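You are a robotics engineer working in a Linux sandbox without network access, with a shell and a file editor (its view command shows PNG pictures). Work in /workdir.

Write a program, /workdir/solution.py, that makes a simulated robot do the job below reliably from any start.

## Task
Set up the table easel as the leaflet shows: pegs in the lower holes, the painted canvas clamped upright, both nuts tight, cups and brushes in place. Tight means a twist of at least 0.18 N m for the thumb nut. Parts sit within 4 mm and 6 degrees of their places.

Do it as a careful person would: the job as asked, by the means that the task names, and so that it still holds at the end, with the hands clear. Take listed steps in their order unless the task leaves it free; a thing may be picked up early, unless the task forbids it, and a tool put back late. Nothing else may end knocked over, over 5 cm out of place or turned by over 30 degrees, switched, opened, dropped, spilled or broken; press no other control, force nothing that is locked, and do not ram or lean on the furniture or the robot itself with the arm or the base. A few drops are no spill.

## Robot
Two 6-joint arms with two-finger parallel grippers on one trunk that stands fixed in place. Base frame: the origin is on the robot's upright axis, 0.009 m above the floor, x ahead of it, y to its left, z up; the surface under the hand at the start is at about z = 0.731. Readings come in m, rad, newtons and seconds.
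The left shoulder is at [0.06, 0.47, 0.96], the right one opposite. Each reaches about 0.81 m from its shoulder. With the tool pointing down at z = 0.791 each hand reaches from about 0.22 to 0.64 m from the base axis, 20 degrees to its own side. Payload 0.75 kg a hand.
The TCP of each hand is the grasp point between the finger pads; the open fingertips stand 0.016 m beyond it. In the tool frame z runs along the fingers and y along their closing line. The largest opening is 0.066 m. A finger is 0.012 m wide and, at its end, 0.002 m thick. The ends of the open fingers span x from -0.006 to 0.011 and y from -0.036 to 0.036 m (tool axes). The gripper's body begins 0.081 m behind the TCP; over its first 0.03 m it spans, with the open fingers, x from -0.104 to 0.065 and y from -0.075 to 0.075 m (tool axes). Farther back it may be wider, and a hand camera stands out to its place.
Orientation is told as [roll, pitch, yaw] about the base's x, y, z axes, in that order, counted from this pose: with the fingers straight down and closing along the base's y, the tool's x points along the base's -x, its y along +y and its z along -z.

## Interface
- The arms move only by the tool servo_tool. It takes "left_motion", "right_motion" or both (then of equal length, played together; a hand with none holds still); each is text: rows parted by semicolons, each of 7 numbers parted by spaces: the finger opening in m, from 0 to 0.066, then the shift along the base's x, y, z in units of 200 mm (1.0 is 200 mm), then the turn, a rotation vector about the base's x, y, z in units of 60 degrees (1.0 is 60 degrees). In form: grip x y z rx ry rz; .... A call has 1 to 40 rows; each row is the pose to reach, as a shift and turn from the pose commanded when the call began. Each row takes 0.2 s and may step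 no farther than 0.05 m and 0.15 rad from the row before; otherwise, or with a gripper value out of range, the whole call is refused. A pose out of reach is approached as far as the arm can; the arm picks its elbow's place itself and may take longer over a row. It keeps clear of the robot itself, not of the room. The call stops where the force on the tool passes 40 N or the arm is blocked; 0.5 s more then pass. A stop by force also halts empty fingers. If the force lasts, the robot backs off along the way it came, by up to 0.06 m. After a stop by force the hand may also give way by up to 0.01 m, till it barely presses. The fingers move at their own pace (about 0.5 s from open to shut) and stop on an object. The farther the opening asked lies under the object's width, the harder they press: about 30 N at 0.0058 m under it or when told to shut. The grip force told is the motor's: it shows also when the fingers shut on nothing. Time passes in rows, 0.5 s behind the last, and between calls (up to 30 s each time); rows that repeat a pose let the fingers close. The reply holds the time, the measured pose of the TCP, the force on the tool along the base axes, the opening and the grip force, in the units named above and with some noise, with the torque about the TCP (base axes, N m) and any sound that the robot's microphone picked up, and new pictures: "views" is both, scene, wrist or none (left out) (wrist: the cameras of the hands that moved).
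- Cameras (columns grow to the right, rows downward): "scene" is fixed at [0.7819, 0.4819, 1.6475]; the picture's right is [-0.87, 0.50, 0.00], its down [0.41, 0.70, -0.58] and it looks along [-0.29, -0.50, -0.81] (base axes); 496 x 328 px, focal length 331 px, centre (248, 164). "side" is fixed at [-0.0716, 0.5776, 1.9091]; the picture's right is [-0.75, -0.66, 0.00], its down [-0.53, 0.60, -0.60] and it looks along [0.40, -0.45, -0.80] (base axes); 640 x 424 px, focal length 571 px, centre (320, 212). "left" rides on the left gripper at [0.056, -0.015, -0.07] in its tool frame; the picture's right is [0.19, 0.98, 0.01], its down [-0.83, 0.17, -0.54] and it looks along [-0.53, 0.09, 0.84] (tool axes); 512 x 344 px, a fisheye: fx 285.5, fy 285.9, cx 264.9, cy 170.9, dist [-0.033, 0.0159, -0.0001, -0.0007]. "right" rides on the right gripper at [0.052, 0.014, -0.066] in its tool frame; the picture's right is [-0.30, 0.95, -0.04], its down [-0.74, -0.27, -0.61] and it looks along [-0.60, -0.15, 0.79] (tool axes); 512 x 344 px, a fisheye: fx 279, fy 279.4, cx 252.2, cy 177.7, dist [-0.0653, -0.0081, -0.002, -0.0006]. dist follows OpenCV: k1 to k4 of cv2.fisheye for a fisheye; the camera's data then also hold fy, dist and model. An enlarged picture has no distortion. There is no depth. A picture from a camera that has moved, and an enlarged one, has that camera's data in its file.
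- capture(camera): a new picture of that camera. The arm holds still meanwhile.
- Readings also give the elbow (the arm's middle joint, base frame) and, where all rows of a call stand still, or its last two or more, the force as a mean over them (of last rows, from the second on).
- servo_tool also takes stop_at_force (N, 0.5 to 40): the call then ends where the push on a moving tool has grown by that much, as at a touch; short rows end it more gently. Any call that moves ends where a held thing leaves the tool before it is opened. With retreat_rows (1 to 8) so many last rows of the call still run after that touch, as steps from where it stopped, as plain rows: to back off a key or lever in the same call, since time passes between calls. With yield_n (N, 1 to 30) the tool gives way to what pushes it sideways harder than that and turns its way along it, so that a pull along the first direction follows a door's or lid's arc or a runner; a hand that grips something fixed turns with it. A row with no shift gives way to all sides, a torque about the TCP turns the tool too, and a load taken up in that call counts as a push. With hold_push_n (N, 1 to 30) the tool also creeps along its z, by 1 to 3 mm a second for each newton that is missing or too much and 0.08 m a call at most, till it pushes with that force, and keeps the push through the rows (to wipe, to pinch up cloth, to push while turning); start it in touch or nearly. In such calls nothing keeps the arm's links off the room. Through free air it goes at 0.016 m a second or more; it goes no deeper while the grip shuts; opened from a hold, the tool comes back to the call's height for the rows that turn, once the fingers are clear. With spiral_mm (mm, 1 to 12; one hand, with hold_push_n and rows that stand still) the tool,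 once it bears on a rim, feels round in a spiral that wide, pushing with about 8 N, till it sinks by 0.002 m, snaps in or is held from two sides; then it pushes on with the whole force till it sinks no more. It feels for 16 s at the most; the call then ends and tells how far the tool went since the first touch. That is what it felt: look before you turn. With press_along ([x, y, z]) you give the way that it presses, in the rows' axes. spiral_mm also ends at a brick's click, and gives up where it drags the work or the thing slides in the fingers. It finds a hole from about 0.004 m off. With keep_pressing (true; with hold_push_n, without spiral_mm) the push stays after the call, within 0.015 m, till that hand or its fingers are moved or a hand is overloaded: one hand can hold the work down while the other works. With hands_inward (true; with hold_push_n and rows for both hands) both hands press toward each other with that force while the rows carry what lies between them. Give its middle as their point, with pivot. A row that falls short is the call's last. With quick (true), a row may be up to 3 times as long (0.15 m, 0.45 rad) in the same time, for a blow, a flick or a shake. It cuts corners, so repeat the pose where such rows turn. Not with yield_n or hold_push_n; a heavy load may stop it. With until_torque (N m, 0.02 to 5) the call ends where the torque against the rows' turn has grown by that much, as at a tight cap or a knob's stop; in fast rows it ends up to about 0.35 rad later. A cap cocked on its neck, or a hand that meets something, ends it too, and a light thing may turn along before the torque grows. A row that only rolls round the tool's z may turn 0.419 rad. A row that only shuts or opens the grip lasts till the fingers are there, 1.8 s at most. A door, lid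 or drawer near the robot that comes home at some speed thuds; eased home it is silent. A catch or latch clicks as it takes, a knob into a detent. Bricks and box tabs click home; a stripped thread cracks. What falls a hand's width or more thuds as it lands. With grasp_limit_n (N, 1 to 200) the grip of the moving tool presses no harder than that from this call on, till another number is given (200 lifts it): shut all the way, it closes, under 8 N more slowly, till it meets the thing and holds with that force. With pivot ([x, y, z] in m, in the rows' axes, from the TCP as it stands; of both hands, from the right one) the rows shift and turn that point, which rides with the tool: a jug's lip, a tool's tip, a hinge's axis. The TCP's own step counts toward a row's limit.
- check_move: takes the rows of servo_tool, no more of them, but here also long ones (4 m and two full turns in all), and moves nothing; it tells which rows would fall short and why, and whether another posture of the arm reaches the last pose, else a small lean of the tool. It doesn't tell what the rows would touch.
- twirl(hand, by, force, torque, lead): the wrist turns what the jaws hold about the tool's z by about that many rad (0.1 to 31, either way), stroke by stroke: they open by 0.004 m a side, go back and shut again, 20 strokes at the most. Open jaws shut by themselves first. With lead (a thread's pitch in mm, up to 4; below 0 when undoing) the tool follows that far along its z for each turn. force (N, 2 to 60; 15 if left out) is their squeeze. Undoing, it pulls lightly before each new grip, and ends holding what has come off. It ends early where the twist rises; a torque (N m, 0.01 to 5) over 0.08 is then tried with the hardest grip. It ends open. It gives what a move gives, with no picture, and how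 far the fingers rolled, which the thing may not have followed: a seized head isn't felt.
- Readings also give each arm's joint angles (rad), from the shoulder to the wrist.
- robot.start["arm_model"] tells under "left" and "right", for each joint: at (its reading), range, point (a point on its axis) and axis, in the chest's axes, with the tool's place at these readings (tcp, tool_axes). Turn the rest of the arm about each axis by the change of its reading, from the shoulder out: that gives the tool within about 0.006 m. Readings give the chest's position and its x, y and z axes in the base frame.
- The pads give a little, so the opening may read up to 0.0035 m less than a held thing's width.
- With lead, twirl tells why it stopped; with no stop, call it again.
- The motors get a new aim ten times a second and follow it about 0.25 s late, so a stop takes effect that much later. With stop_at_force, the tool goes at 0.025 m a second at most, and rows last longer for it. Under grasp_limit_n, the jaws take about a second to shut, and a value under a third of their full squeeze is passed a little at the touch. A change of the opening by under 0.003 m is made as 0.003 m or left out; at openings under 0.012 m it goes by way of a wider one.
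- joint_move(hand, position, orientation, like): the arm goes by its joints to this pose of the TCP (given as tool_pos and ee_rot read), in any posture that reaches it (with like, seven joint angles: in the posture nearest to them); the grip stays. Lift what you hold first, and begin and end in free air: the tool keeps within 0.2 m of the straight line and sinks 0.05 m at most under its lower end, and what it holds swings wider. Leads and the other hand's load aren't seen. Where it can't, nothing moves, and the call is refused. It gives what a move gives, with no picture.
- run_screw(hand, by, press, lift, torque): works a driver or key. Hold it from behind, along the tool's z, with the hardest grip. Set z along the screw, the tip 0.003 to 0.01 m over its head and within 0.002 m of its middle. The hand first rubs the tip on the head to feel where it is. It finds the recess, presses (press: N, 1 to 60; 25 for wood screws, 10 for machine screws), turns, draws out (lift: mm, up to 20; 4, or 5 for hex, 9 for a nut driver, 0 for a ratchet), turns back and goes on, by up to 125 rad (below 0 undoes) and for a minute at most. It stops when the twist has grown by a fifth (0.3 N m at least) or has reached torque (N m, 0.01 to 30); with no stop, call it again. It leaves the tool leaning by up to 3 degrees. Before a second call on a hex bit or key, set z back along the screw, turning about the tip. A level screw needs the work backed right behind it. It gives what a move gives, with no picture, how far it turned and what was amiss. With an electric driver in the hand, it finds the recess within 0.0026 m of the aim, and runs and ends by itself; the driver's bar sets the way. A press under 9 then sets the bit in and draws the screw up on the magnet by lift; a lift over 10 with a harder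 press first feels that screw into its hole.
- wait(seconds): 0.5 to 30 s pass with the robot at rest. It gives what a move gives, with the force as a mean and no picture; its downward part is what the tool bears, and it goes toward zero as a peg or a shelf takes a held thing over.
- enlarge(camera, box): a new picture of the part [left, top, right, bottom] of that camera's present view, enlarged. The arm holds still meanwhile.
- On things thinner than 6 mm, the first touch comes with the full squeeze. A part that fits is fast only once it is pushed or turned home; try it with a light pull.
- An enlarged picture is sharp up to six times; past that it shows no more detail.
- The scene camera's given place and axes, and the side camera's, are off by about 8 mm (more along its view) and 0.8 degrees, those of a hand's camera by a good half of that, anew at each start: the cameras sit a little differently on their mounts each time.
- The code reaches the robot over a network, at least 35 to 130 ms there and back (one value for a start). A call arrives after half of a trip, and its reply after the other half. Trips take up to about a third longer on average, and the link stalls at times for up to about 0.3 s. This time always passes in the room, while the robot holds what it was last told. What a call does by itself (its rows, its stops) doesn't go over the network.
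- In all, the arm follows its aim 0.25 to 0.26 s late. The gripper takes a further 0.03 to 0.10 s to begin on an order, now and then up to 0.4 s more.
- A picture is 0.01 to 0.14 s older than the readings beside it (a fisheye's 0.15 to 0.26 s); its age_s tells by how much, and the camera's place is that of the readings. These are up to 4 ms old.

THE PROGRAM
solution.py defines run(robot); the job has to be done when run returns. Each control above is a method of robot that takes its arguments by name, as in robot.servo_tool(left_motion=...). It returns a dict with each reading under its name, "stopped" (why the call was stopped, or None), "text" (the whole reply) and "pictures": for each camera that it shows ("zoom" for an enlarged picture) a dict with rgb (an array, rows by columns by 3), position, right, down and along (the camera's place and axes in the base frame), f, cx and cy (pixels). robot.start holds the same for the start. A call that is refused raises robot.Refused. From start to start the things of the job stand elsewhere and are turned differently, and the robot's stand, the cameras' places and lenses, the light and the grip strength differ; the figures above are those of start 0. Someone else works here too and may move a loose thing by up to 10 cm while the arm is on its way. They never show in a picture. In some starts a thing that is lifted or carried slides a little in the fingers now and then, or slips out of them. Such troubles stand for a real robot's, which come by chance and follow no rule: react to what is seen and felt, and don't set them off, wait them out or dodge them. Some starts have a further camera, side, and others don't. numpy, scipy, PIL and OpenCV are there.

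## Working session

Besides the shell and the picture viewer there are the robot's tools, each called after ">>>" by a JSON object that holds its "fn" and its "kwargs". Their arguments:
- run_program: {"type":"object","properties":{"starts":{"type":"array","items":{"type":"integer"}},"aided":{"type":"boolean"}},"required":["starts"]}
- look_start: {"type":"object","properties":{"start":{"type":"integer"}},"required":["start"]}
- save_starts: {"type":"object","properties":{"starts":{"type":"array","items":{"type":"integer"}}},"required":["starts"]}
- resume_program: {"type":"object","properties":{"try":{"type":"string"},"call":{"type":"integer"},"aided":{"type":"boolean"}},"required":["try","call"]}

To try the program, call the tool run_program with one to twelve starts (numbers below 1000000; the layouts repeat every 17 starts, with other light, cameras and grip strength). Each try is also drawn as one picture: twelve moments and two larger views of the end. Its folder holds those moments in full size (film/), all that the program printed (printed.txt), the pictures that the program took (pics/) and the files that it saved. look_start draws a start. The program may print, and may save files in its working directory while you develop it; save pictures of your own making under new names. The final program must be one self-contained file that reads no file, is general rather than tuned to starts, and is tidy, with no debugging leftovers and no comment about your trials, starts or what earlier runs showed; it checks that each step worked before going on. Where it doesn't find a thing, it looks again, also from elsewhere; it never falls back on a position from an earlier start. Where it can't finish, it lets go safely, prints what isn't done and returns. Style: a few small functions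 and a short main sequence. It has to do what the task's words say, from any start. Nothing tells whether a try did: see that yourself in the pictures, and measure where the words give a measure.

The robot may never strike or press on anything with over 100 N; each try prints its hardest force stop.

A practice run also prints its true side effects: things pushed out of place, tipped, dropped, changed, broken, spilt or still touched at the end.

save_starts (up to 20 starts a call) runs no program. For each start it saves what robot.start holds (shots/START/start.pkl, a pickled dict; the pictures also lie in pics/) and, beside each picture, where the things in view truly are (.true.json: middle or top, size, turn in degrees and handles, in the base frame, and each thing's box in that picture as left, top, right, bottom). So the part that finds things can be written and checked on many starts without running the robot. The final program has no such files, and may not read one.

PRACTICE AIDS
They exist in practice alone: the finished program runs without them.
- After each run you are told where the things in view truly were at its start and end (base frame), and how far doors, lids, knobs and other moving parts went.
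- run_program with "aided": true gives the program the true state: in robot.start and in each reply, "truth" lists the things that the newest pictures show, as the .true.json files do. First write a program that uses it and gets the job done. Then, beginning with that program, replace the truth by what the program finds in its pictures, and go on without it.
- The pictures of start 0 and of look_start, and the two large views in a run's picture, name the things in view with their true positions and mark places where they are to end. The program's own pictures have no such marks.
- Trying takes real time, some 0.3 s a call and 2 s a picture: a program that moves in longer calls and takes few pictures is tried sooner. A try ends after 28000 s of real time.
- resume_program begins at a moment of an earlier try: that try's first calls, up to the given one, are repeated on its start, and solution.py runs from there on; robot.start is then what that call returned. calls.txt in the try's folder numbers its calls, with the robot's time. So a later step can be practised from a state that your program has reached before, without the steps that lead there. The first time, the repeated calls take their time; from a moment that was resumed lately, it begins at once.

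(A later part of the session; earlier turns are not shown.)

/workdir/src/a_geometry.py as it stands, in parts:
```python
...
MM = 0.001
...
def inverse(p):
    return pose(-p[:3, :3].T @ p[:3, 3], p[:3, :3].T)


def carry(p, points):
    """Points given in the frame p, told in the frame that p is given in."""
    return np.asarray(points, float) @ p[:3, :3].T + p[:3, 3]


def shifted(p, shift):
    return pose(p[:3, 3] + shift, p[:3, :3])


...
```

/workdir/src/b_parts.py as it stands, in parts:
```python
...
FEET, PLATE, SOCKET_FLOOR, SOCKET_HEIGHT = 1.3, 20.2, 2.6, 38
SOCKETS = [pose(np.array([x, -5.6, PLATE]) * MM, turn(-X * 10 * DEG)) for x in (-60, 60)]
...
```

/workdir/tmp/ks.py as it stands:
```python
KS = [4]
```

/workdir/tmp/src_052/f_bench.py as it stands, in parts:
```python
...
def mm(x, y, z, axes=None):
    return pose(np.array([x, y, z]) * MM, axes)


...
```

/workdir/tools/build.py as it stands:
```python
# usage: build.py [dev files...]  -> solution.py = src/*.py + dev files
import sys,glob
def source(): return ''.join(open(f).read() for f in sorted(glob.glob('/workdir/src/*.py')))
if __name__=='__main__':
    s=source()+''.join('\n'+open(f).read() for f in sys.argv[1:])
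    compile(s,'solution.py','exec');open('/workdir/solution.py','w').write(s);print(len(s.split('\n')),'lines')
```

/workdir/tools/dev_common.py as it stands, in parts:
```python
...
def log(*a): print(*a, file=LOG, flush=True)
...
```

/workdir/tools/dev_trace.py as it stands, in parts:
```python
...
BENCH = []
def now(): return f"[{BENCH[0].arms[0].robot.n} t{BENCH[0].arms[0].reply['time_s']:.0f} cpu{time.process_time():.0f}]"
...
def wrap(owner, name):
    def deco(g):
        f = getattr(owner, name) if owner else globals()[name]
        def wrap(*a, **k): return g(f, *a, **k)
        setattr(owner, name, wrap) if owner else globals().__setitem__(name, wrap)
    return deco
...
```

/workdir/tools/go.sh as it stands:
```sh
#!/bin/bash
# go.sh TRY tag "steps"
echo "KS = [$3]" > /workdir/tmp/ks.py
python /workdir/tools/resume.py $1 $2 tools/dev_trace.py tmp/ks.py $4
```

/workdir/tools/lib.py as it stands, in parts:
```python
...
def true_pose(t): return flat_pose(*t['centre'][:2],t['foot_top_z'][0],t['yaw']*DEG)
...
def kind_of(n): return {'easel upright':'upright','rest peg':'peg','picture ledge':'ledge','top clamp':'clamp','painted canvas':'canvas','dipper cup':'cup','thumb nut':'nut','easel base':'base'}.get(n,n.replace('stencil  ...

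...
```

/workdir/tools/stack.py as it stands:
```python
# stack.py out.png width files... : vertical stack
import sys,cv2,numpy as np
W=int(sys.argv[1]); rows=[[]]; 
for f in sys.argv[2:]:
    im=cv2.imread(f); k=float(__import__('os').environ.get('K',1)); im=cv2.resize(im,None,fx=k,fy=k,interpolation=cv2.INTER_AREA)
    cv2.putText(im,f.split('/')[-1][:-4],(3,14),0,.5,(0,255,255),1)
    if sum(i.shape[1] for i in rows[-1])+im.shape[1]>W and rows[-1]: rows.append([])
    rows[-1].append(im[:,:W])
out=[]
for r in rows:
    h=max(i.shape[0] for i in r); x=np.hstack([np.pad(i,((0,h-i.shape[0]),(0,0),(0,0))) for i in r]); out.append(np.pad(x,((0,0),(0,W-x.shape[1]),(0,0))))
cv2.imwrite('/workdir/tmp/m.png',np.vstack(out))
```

View /workdir/tmp/m.png

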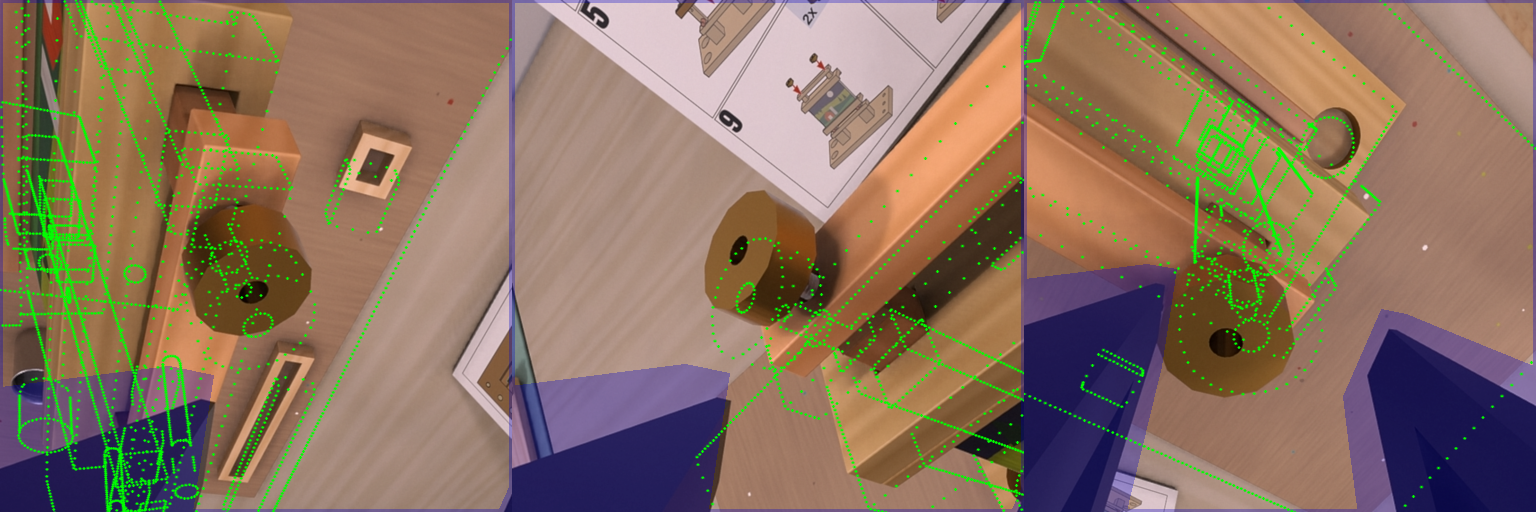

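```bash
cd /workdir; for s in 51 53 54 59 61; do echo $s; grep "MISPLACED \(peg\|ledge\|canvas\|clamp\|head\)" runs/053_start$s/log.txt | tr '\n' ' ' | sed 's/MISPLACED//g'; echo; done; ls runs/053_start54 | grep "misplacement"| tr '\n' ' '; K=0.8 python tools/stack.py 1420 runs/053_start54/v*misplacement_{peg,ledge}*  $(ls runs/053_start54/v*misplacement_cup* | tail -1)
```

```text
51
   peg [0.2 0.1 0.8] tilt 2.6    peg [-0.4 -0.8  0.2] tilt 2.2    ledge [-0.8 -0.2 -1. ] tilt 2.7    canvas [ 1.6  0.9 -1.5] tilt 0.5    clamp [ 0.2  0.2 -0. ] tilt 1.6    head rail [-0.4  0.6 -0.2] tilt 0.2 
53
   peg [ 0.3 -0.3  0.8] tilt 2.0    peg [-0.1 -0.4  0.8] tilt 1.8    ledge [-0.6 -0.2 -1.3] tilt 1.8    canvas [ 1.   0.8 -0.6] tilt 0.2    clamp [ 0.5 -1.3 -0.1] tilt 4.9    head rail [0.4 1.  0.9] tilt 0.0 
54
   peg [ 0.2 -0.1  1. ] tilt 2.1    peg [-0.5 -0.3  0.7] tilt 2.1    ledge [-0.5  0.2 -1.1] tilt 2.9    canvas [ 0.4  0.8 -3.1] tilt 0.3    clamp [-0.4 -0.5 -0.2] tilt 3.0    head rail [ 0.3  1.3 -0.4] tilt 0.1 
59
   peg [-0.5  0.4  1. ] tilt 1.4    peg [-0.  -1.   1.3] tilt 0.4    ledge [-0.8  0.3 -1.2] tilt 2.8    canvas [-1.   0.8 -0.1] tilt 0.3    clamp [ 0.6 -0.1 -0.4] tilt 1.5    head rail [1.7 1.1 1.4] tilt 0.3 
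61
   peg [-0.4 -0.4  0.7] tilt 2.4    peg [-0.4 -0.2  0.8] tilt 2.3    ledge [-0.9  0.1 -1. ] tilt 2.9    canvas [-0.7  0.6 -1. ] tilt 0.5    clamp [ 0.1  0.6 -0.4] tilt 0.8    head rail [-1.3  1.3  0.4] tilt 0.1 
v004_misplacement_upright.jpg v005_misplacement_upright.jpg v010_misplacement_upright.jpg v013_misplacement_crossrail.jpg v018_misplacement_peg.jpg v022_misplacement_peg.jpg v026_misplacement_ledge.jpg v029_misplacement_canvas.jpg v034_misplacement_clamp.jpg v037_misplacement_headrail.jpg v040_misplacement_nut.jpg v041_misplacement_nut.jpg v044_misplacement_nut.jpg v045_misplacement_nut.jpg v048_misplacement_cup.jpg v051_misplacement_cup.jpg v054_misplacement_yellowbrush.jpg v057_misplacement_greenbrush.jpg v060_misplacement_bluebrush.jpg 
```

View /workdir/tmp/m.png

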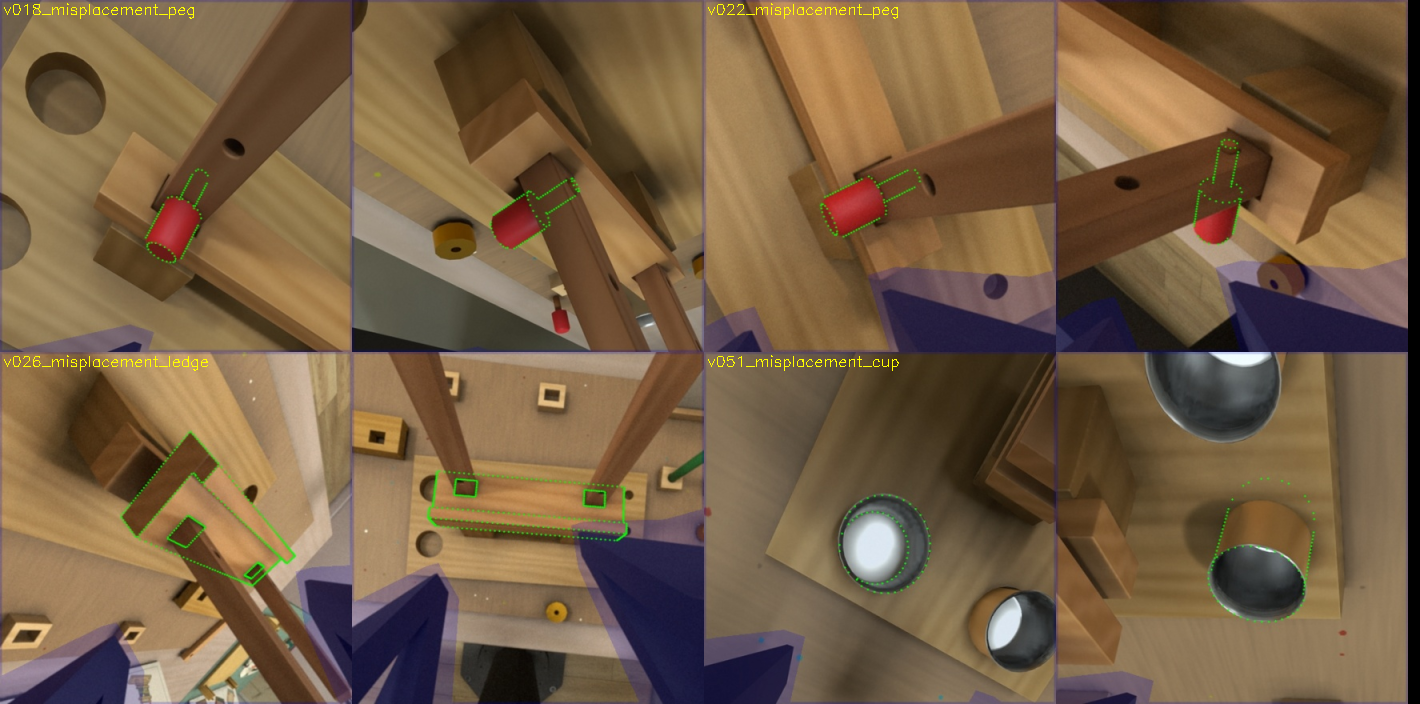

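```bash
cd /workdir; python - <<'EOF'
import json,glob
f=sorted(glob.glob('shots/0/pics/*.true.json')+glob.glob('shots/0/*.true.json'))[0]; T=json.load(open(f)); print(f)
T=T if isinstance(T,list) else T.get('things',T)
for t in T[:3]: print(t)
EOF
cat tools/resume.py; cat > tools/dev_peg.py <<'EOF'
def pegs(tag):
    b = BENCH[0]; R = b.arms[0].robot; T = {}
    for cam in ('scene', 'side', 'left', 'right'):
        try:
            for t in R.capture(camera=cam).get('truth', []): T[t['name'], tuple(t['centre'])] = t
        except R.Refused: pass
        if sum(k[0] == 'rest peg' for k in T) == 2: break
    T = list(T.values()); base = next((t for t in T if t['name'] == 'easel base'), None)
    if not base: return
    F = inverse(shifted(true_pose(base), Z * FEET * MM) @ SOCKETS[0] @ mm(60, 0, SOCKET_FLOOR))
    log('PEGS', tag, *[f"{kind_of(t['name'])[:3]} {(carry(F, t['centre']) / MM).round().astype(int).tolist()}/{t['tilt']}".replace(', ', ',') for n in ('rest peg', 'easel upright', 'picture ledge', 'painted canvas', 'top clamp') for t in sorted(T, key=lambda t: carry(F, t['centre'])[0]) if t['name'] == n], now())
@wrap(None, 'confirm')
def _(f, b, arm, part, seat): f(b, arm, part, seat); pegs('after ' + part.name)
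@wrap(Winder, 'stroke')
def _(f, w, *a):
    r = f(w, *a)
    if w.count % 3 == 0 or len(a) < 2: pegs(f'stroke {w.count} {a[0]}')
    return r
EOF
tools/go.sh 053_start54 s5 "5,6,7,8,9,10" tools/dev_peg.py; grep "STATE s5" runs/053_start54/log.txt
```

```text
shots/0/pics/000_left.true.json
{'name': 'easel base', 'centre': [0.469, -0.031, 0.768], 'size': [0.296, 0.15, 0.062], 'yaw': -83.0, 'tilt': 0, 'foot_top_z': [0.737, 0.799], 'box': [97, 117, 277, 209]}
{'name': 'easel upright', 'centre': [0.635, 0.056, 0.854], 'size': [0.018, 0.014, 0.235], 'yaw': 87.0, 'tilt': 0, 'foot_top_z': [0.737, 0.972], 'box': [204, 239, 237, 348]}
{'name': 'rest peg', 'centre': [0.364, -0.325, 0.754], 'size': [0.014, 0.014, 0.034], 'yaw': -155.0, 'tilt': 0, 'foot_top_z': [0.737, 0.771], 'box': [30, 91, 45, 104]}
# usage: resume.py TRYDIR tag devfile...   builds solution.py for resuming
import sys,pickle,subprocess,glob
sys.path.insert(0,'/workdir/tools')
from embed import embed
d=glob.glob(f'/workdir/runs/{sys.argv[1]}*')[0]
if sys.argv[2]=='survey':
    S=pickle.load(open(d+'/survey.pkl','rb')); S={k:S[k] for k in('base','arms','truth')}; S['call']=85
else: S=pickle.load(open(f'{d}/state_{sys.argv[2]}.pkl','rb'))
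embed(S); subprocess.run(['python','/workdir/tools/build.py','tools/dev_common.py','tmp/state.py','tools/dev_setup.py']+sys.argv[3:]); print('try',d.split('/')[-1],'call',S['call'])
2374 lines
try 053_start54 call 489
STATE s5 call 489 time 809.5
```

View /workdir/runs/053_start54/film.png

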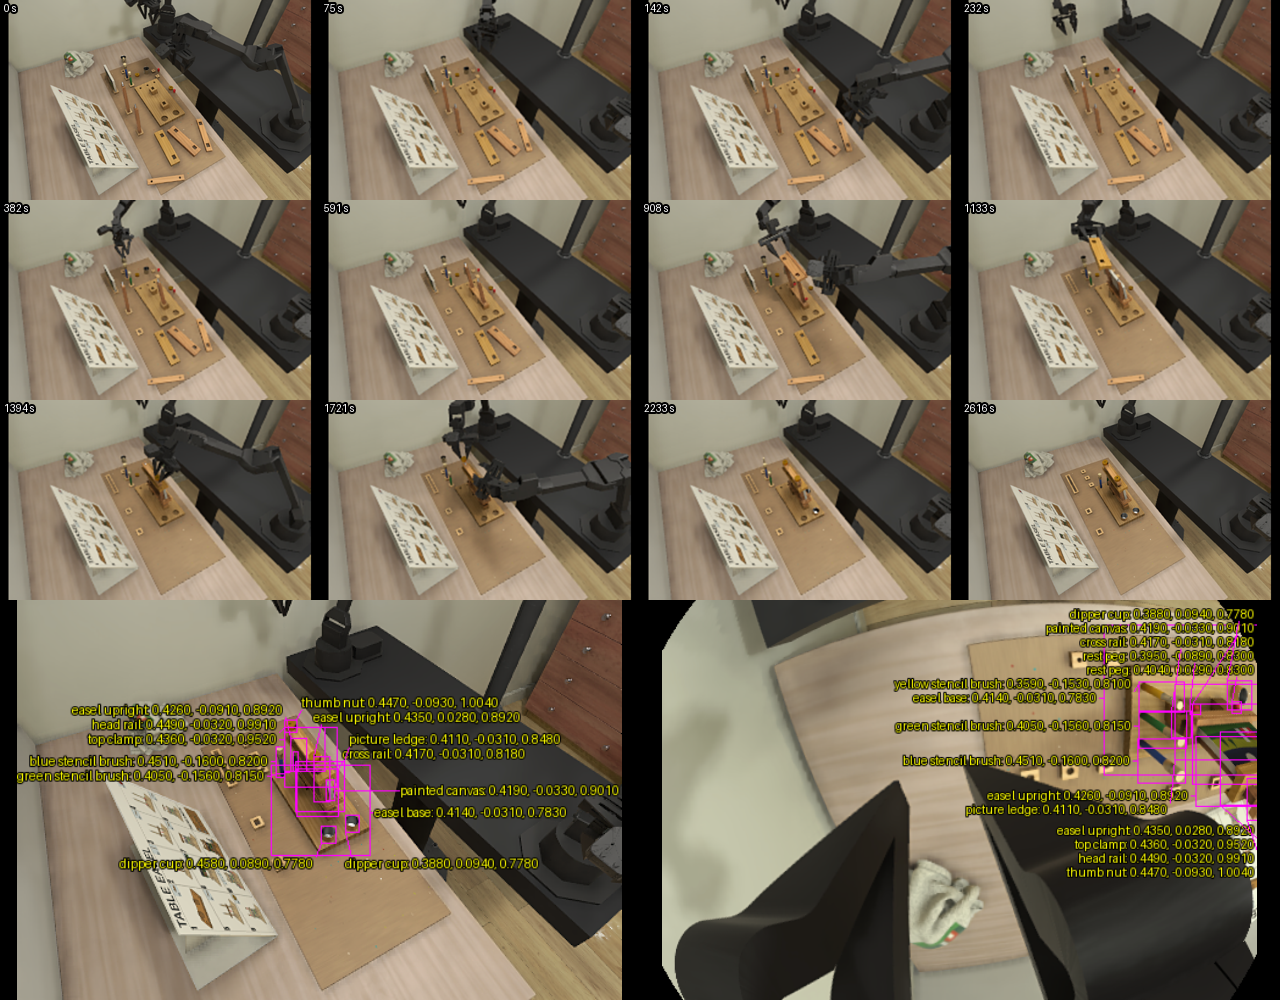

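>>> {"fn": "resume_program", "kwargs": {"try": "053_start54", "call": 489, "aided": true}}

```text
start 54: the program ran to its end; ended at 2046 s after 688 calls; force stops 0; side effects: none; picture: runs/054_start54/film.png
truly, at the start (base frame, m): easel base middle [0.416, -0.03, 0.783], turned -93.0 degrees; easel upright middle [0.598, 0.081, 0.869], turned 85.0 degrees; rest peg middle [0.305, -0.033, 0.768], turned 102.0 degrees; easel upright middle [0.587, -0.059, 0.869], turned 85.0 degrees; rest peg middle [0.286, -0.228, 0.768], turned 96.0 degrees; cross rail middle [0.341, 0.265, 0.758], turned 66.0 degrees; picture ledge middle [0.445, 0.237, 0.762], turned 100.0 degrees; top clamp middle [0.533, 0.221, 0.761], turned 83.0 degrees; head rail middle [0.617, 0.339, 0.757], turned 154.0 degrees; painted canvas middle [0.578, -0.294, 0.801], turned 85.0 degrees; dipper cup middle [0.351, -0.268, 0.77], turned -24.0 degrees; dipper cup middle [0.42, -0.451, 0.764], turned -45.0 degrees; blue stencil brush middle [0.478, -0.286, 0.812], turned -66.0 degrees; green stencil brush middle [0.483, -0.221, 0.807], turned -146.0 degrees; yellow stencil brush middle [0.451, -0.36, 0.802], turned 47.0 degrees; thumb nut middle [0.414, -0.275, 0.759], turned -113.0 degrees
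truly, at the end (base frame, m): easel base middle [0.414, -0.031, 0.783], turned -94.0 degrees; easel upright middle [0.434, 0.028, 0.892], turned 86.0 degrees; rest peg middle [0.403, 0.03, 0.83], turned 111.0 degrees; easel upright middle [0.426, -0.092, 0.892], turned 86.0 degrees; rest peg middle [0.395, -0.09, 0.83], turned 74.0 degrees; cross rail middle [0.416, -0.031, 0.818], turned -94.0 degrees; picture ledge middle [0.411, -0.031, 0.847], turned -94.0 degrees; top clamp middle [0.435, -0.032, 0.952], turned -94.0 degrees; head rail middle [0.449, -0.034, 0.991], turned 86.0 degrees; painted canvas middle [0.418, -0.034, 0.901], turned -94.0 degrees; dipper cup middle [0.351, -0.268, 0.77], turned -24.0 degrees; dipper cup middle [0.42, -0.451, 0.764], turned -45.0 degrees; blue stencil brush middle [0.478, -0.285, 0.812], turned -66.0 degrees; green stencil brush middle [0.483, -0.221, 0.807], turned -146.0 degrees; yellow stencil brush middle [0.451, -0.36, 0.802], turned 47.0 degrees; thumb nut middle [0.446, -0.093, 1.004], turned -74.0 degrees
fitted 11 [1177 t2046 cpu57] MB 449
```

```bash
cd /workdir; grep "PEGS" runs/054_start54/log.txt | cut -c1-210
```

```text
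PEGS after ledge peg [-60,-8,58]/83 peg [59,-8,58]/83 upr [-61,0,119]/10 upr [59,2,119]/10 led [-1,-9,76]/7 can [254,174,57]/0 cla [-258,111,5]/0 [583 t957 cpu16]
PEGS after canvas peg [-60,-8,58]/84 peg [59,-8,58]/83 upr [-61,0,119]/10 upr [59,1,119]/10 led [-1,-9,76]/7 can [1,-14,130]/12 cla [-258,111,5]/0 [638 t1040 cpu22]
PEGS after clamp peg [-60,-8,58]/84 peg [59,-8,58]/84 upr [-61,0,119]/11 upr [59,2,119]/11 led [-1,-9,76]/7 can [1,-13,130]/11 cla [0,-5,184]/14 [723 t1177 cpu40]
PEGS after head rail peg [-60,-8,58]/84 peg [59,-8,58]/84 upr [-61,0,119]/11 upr [59,2,119]/11 led [-1,-9,76]/7 can [1,-13,130]/11 cla [0,-5,184]/14 [783 t1265 cpu43]
PEGS after nut peg [-60,-8,58]/84 peg [59,-8,58]/84 upr [-61,0,119]/10 upr [59,2,119]/10 led [-1,-9,76]/7 can [1,-13,130]/11 cla [0,-5,184]/13 [841 t1355 cpu46]
PEGS stroke 3 0.12 peg [-60,-8,58]/84 peg [59,-8,58]/84 upr [-61,0,119]/10 upr [59,2,119]/10 led [-1,-9,76]/7 can [1,-14,130]/11 cla [0,-5,184]/12 [862 t1395 cpu48]
PEGS stroke 6 0.12 peg [-59,-8,58]/84 peg [60,-8,58]/84 upr [-60,0,119]/10 upr [60,2,119]/10 led [0,-9,76]/7 can [2,-12,130]/11 cla [0,-5,184]/12 [875 t1425 cpu48]
PEGS stroke 9 0.12 peg [-59,-8,58]/84 peg [60,-8,58]/84 upr [-60,0,119]/10 upr [60,1,119]/10 led [0,-9,76]/7 can [2,-12,130]/11 cla [0,-5,184]/12 [888 t1454 cpu48]
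PEGS stroke 12 0.12 peg [-59,-8,58]/84 peg [60,-8,58]/84 upr [-60,0,119]/10 upr [60,2,119]/10 led [0,-9,76]/7 can [3,-12,130]/11 cla [0,-5,184]/11 [901 t1484 cpu48]
PEGS stroke 15 0.12 peg [-59,-8,58]/84 peg [61,-8,58]/84 upr [-60,0,119]/10 upr [60,1,119]/10 led [1,-9,77]/7 can [3,-12,130]/11 cla [0,-5,184]/11 [914 t1514 cpu48]
PEGS stroke 18 0.12 peg [-59,-8,58]/84 peg [61,-8,58]/83 upr [-60,0,119]/10 upr [60,2,119]/10 led [1,-9,77]/7 can [3,-12,130]/11 cla [0,-4,184]/11 [927 t1542 cpu48]
PEGS stroke 21 0.12 peg [-59,-9,58]/84 peg [61,-9,58]/84 upr [-59,0,119]/10 upr [60,2,119]/10 led [1,-8,76]/10 can [3,-12,130]/10 cla [0,-4,183]/11 [940 t1574 cpu49]
PEGS stroke 24 0.12 peg [-59,-10,59]/84 peg [60,-10,59]/84 upr [-60,0,119]/10 upr [60,2,119]/10 led [1,-9,76]/10 can [4,-12,130]/10 cla [1,-5,183]/10 [953 t1604 cpu49]
PEGS stroke 26 0.12 peg [-59,-10,59]/84 peg [60,-10,59]/84 upr [-60,0,119]/10 upr [60,2,119]/11 led [1,-9,76]/10 can [4,-12,130]/10 cla [1,-5,183]/10 [963 t1617 cpu49]
PEGS stroke 27 0.5 peg [-59,-11,59]/85 peg [60,-12,59]/85 upr [-60,-1,119]/10 upr [60,0,119]/10 led [1,-10,75]/10 can [3,-13,130]/10 cla [0,-6,183]/11 [969 t1628 cpu49]
PEGS stroke 28 0.5 peg [-59,-12,59]/85 peg [60,-13,59]/85 upr [-60,0,119]/10 upr [60,0,119]/10 led [0,-10,75]/10 can [3,-13,130]/10 cla [0,-6,183]/11 [974 t1639 cpu49]
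PEGS stroke 29 0.27 peg [-59,-12,59]/85 peg [60,-13,59]/86 upr [-60,0,119]/10 upr [60,0,119]/10 led [1,-10,75]/11 can [3,-13,130]/11 cla [0,-6,183]/11 [979 t1644 cpu49]
PEGS after nut peg [-59,-12,59]/85 peg [60,-13,59]/86 upr [-60,0,119]/10 upr [60,1,119]/10 led [1,-10,75]/11 can [3,-13,129]/11 cla [0,-5,183]/11 [1044 t1739 cpu53]
PEGS stroke 3 0.12 peg [-59,-13,59]/86 peg [61,-15,58]/87 upr [-60,0,119]/11 upr [60,1,119]/10 led [1,-9,76]/11 can [4,-12,129]/11 cla [1,-5,183]/11 [1065 t1784 cpu55]
PEGS stroke 6 0.12 peg [-59,-16,57]/89 peg [60,-18,55]/99 upr [-60,0,119]/10 upr [60,0,119]/10 led [0,-11,73]/11 can [4,-14,126]/11 cla [0,-5,181]/11 [1078 t1818 cpu55]
PEGS stroke 9 0.12 peg [-59,-19,55]/101 peg [60,-19,53]/106 upr [-60,0,119]/10 upr [60,1,119]/10 led [1,-10,72]/11 can [3,-14,125]/11 cla [0,-5,179]/11 [1091 t1853 cpu55]
PEGS stroke 12 0.12 peg [-59,-19,52]/107 peg [60,-19,52]/107 upr [-60,0,119]/10 upr [60,1,119]/10 led [1,-10,72]/11 can [3,-14,125]/11 cla [1,-5,179]/11 [1104 t1890 cpu55]
PEGS stroke 15 0.12 peg [-59,-19,52]/107 peg [60,-19,52]/107 upr [-60,0,119]/11 upr [60,1,119]/11 led [1,-10,72]/11 can [3,-13,126]/11 cla [0,-5,179]/11 [1117 t1924 cpu55]
PEGS stroke 18 0.12 peg [-59,-19,52]/107 peg [60,-19,52]/107 upr [-60,0,119]/10 upr [60,0,119]/10 led [1,-11,72]/10 can [3,-13,126]/11 cla [0,-5,179]/11 [1130 t1960 cpu56]
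PEGS stroke 21 0.12 peg [-59,-19,52]/108 peg [60,-19,52]/107 upr [-59,0,119]/10 upr [60,1,119]/10 led [1,-10,72]/10 can [3,-13,126]/10 cla [0,-5,179]/11 [1143 t1996 cpu56]
PEGS stroke 22 0.12 peg [-59,-19,52]/108 peg [60,-19,52]/107 upr [-59,0,119]/10 upr [60,1,119]/10 led [1,-11,72]/10 can [3,-13,126]/10 cla [0,-5,179]/10 [1149 t2002 cpu56]
PEGS stroke 23 0.5 peg [-60,-19,52]/108 peg [59,-19,52]/107 upr [-60,0,119]/10 upr [60,1,119]/10 led [0,-11,72]/10 can [3,-13,126]/10 cla [0,-5,179]/10 [1155 t2013 cpu56]
PEGS stroke 24 0.5 peg [-60,-19,52]/108 peg [59,-19,52]/107 upr [-60,0,119]/10 upr [60,1,119]/10 led [0,-10,71]/10 can [3,-13,126]/10 cla [0,-5,179]/10 [1160 t2023 cpu56]
PEGS stroke 25 0.27 peg [-60,-19,52]/108 peg [60,-19,52]/107 upr [-60,0,119]/10 upr [60,1,119]/10 led [0,-10,71]/10 can [3,-13,126]/10 cla [0,-5,179]/10 [1165 t2029 cpu56]
```

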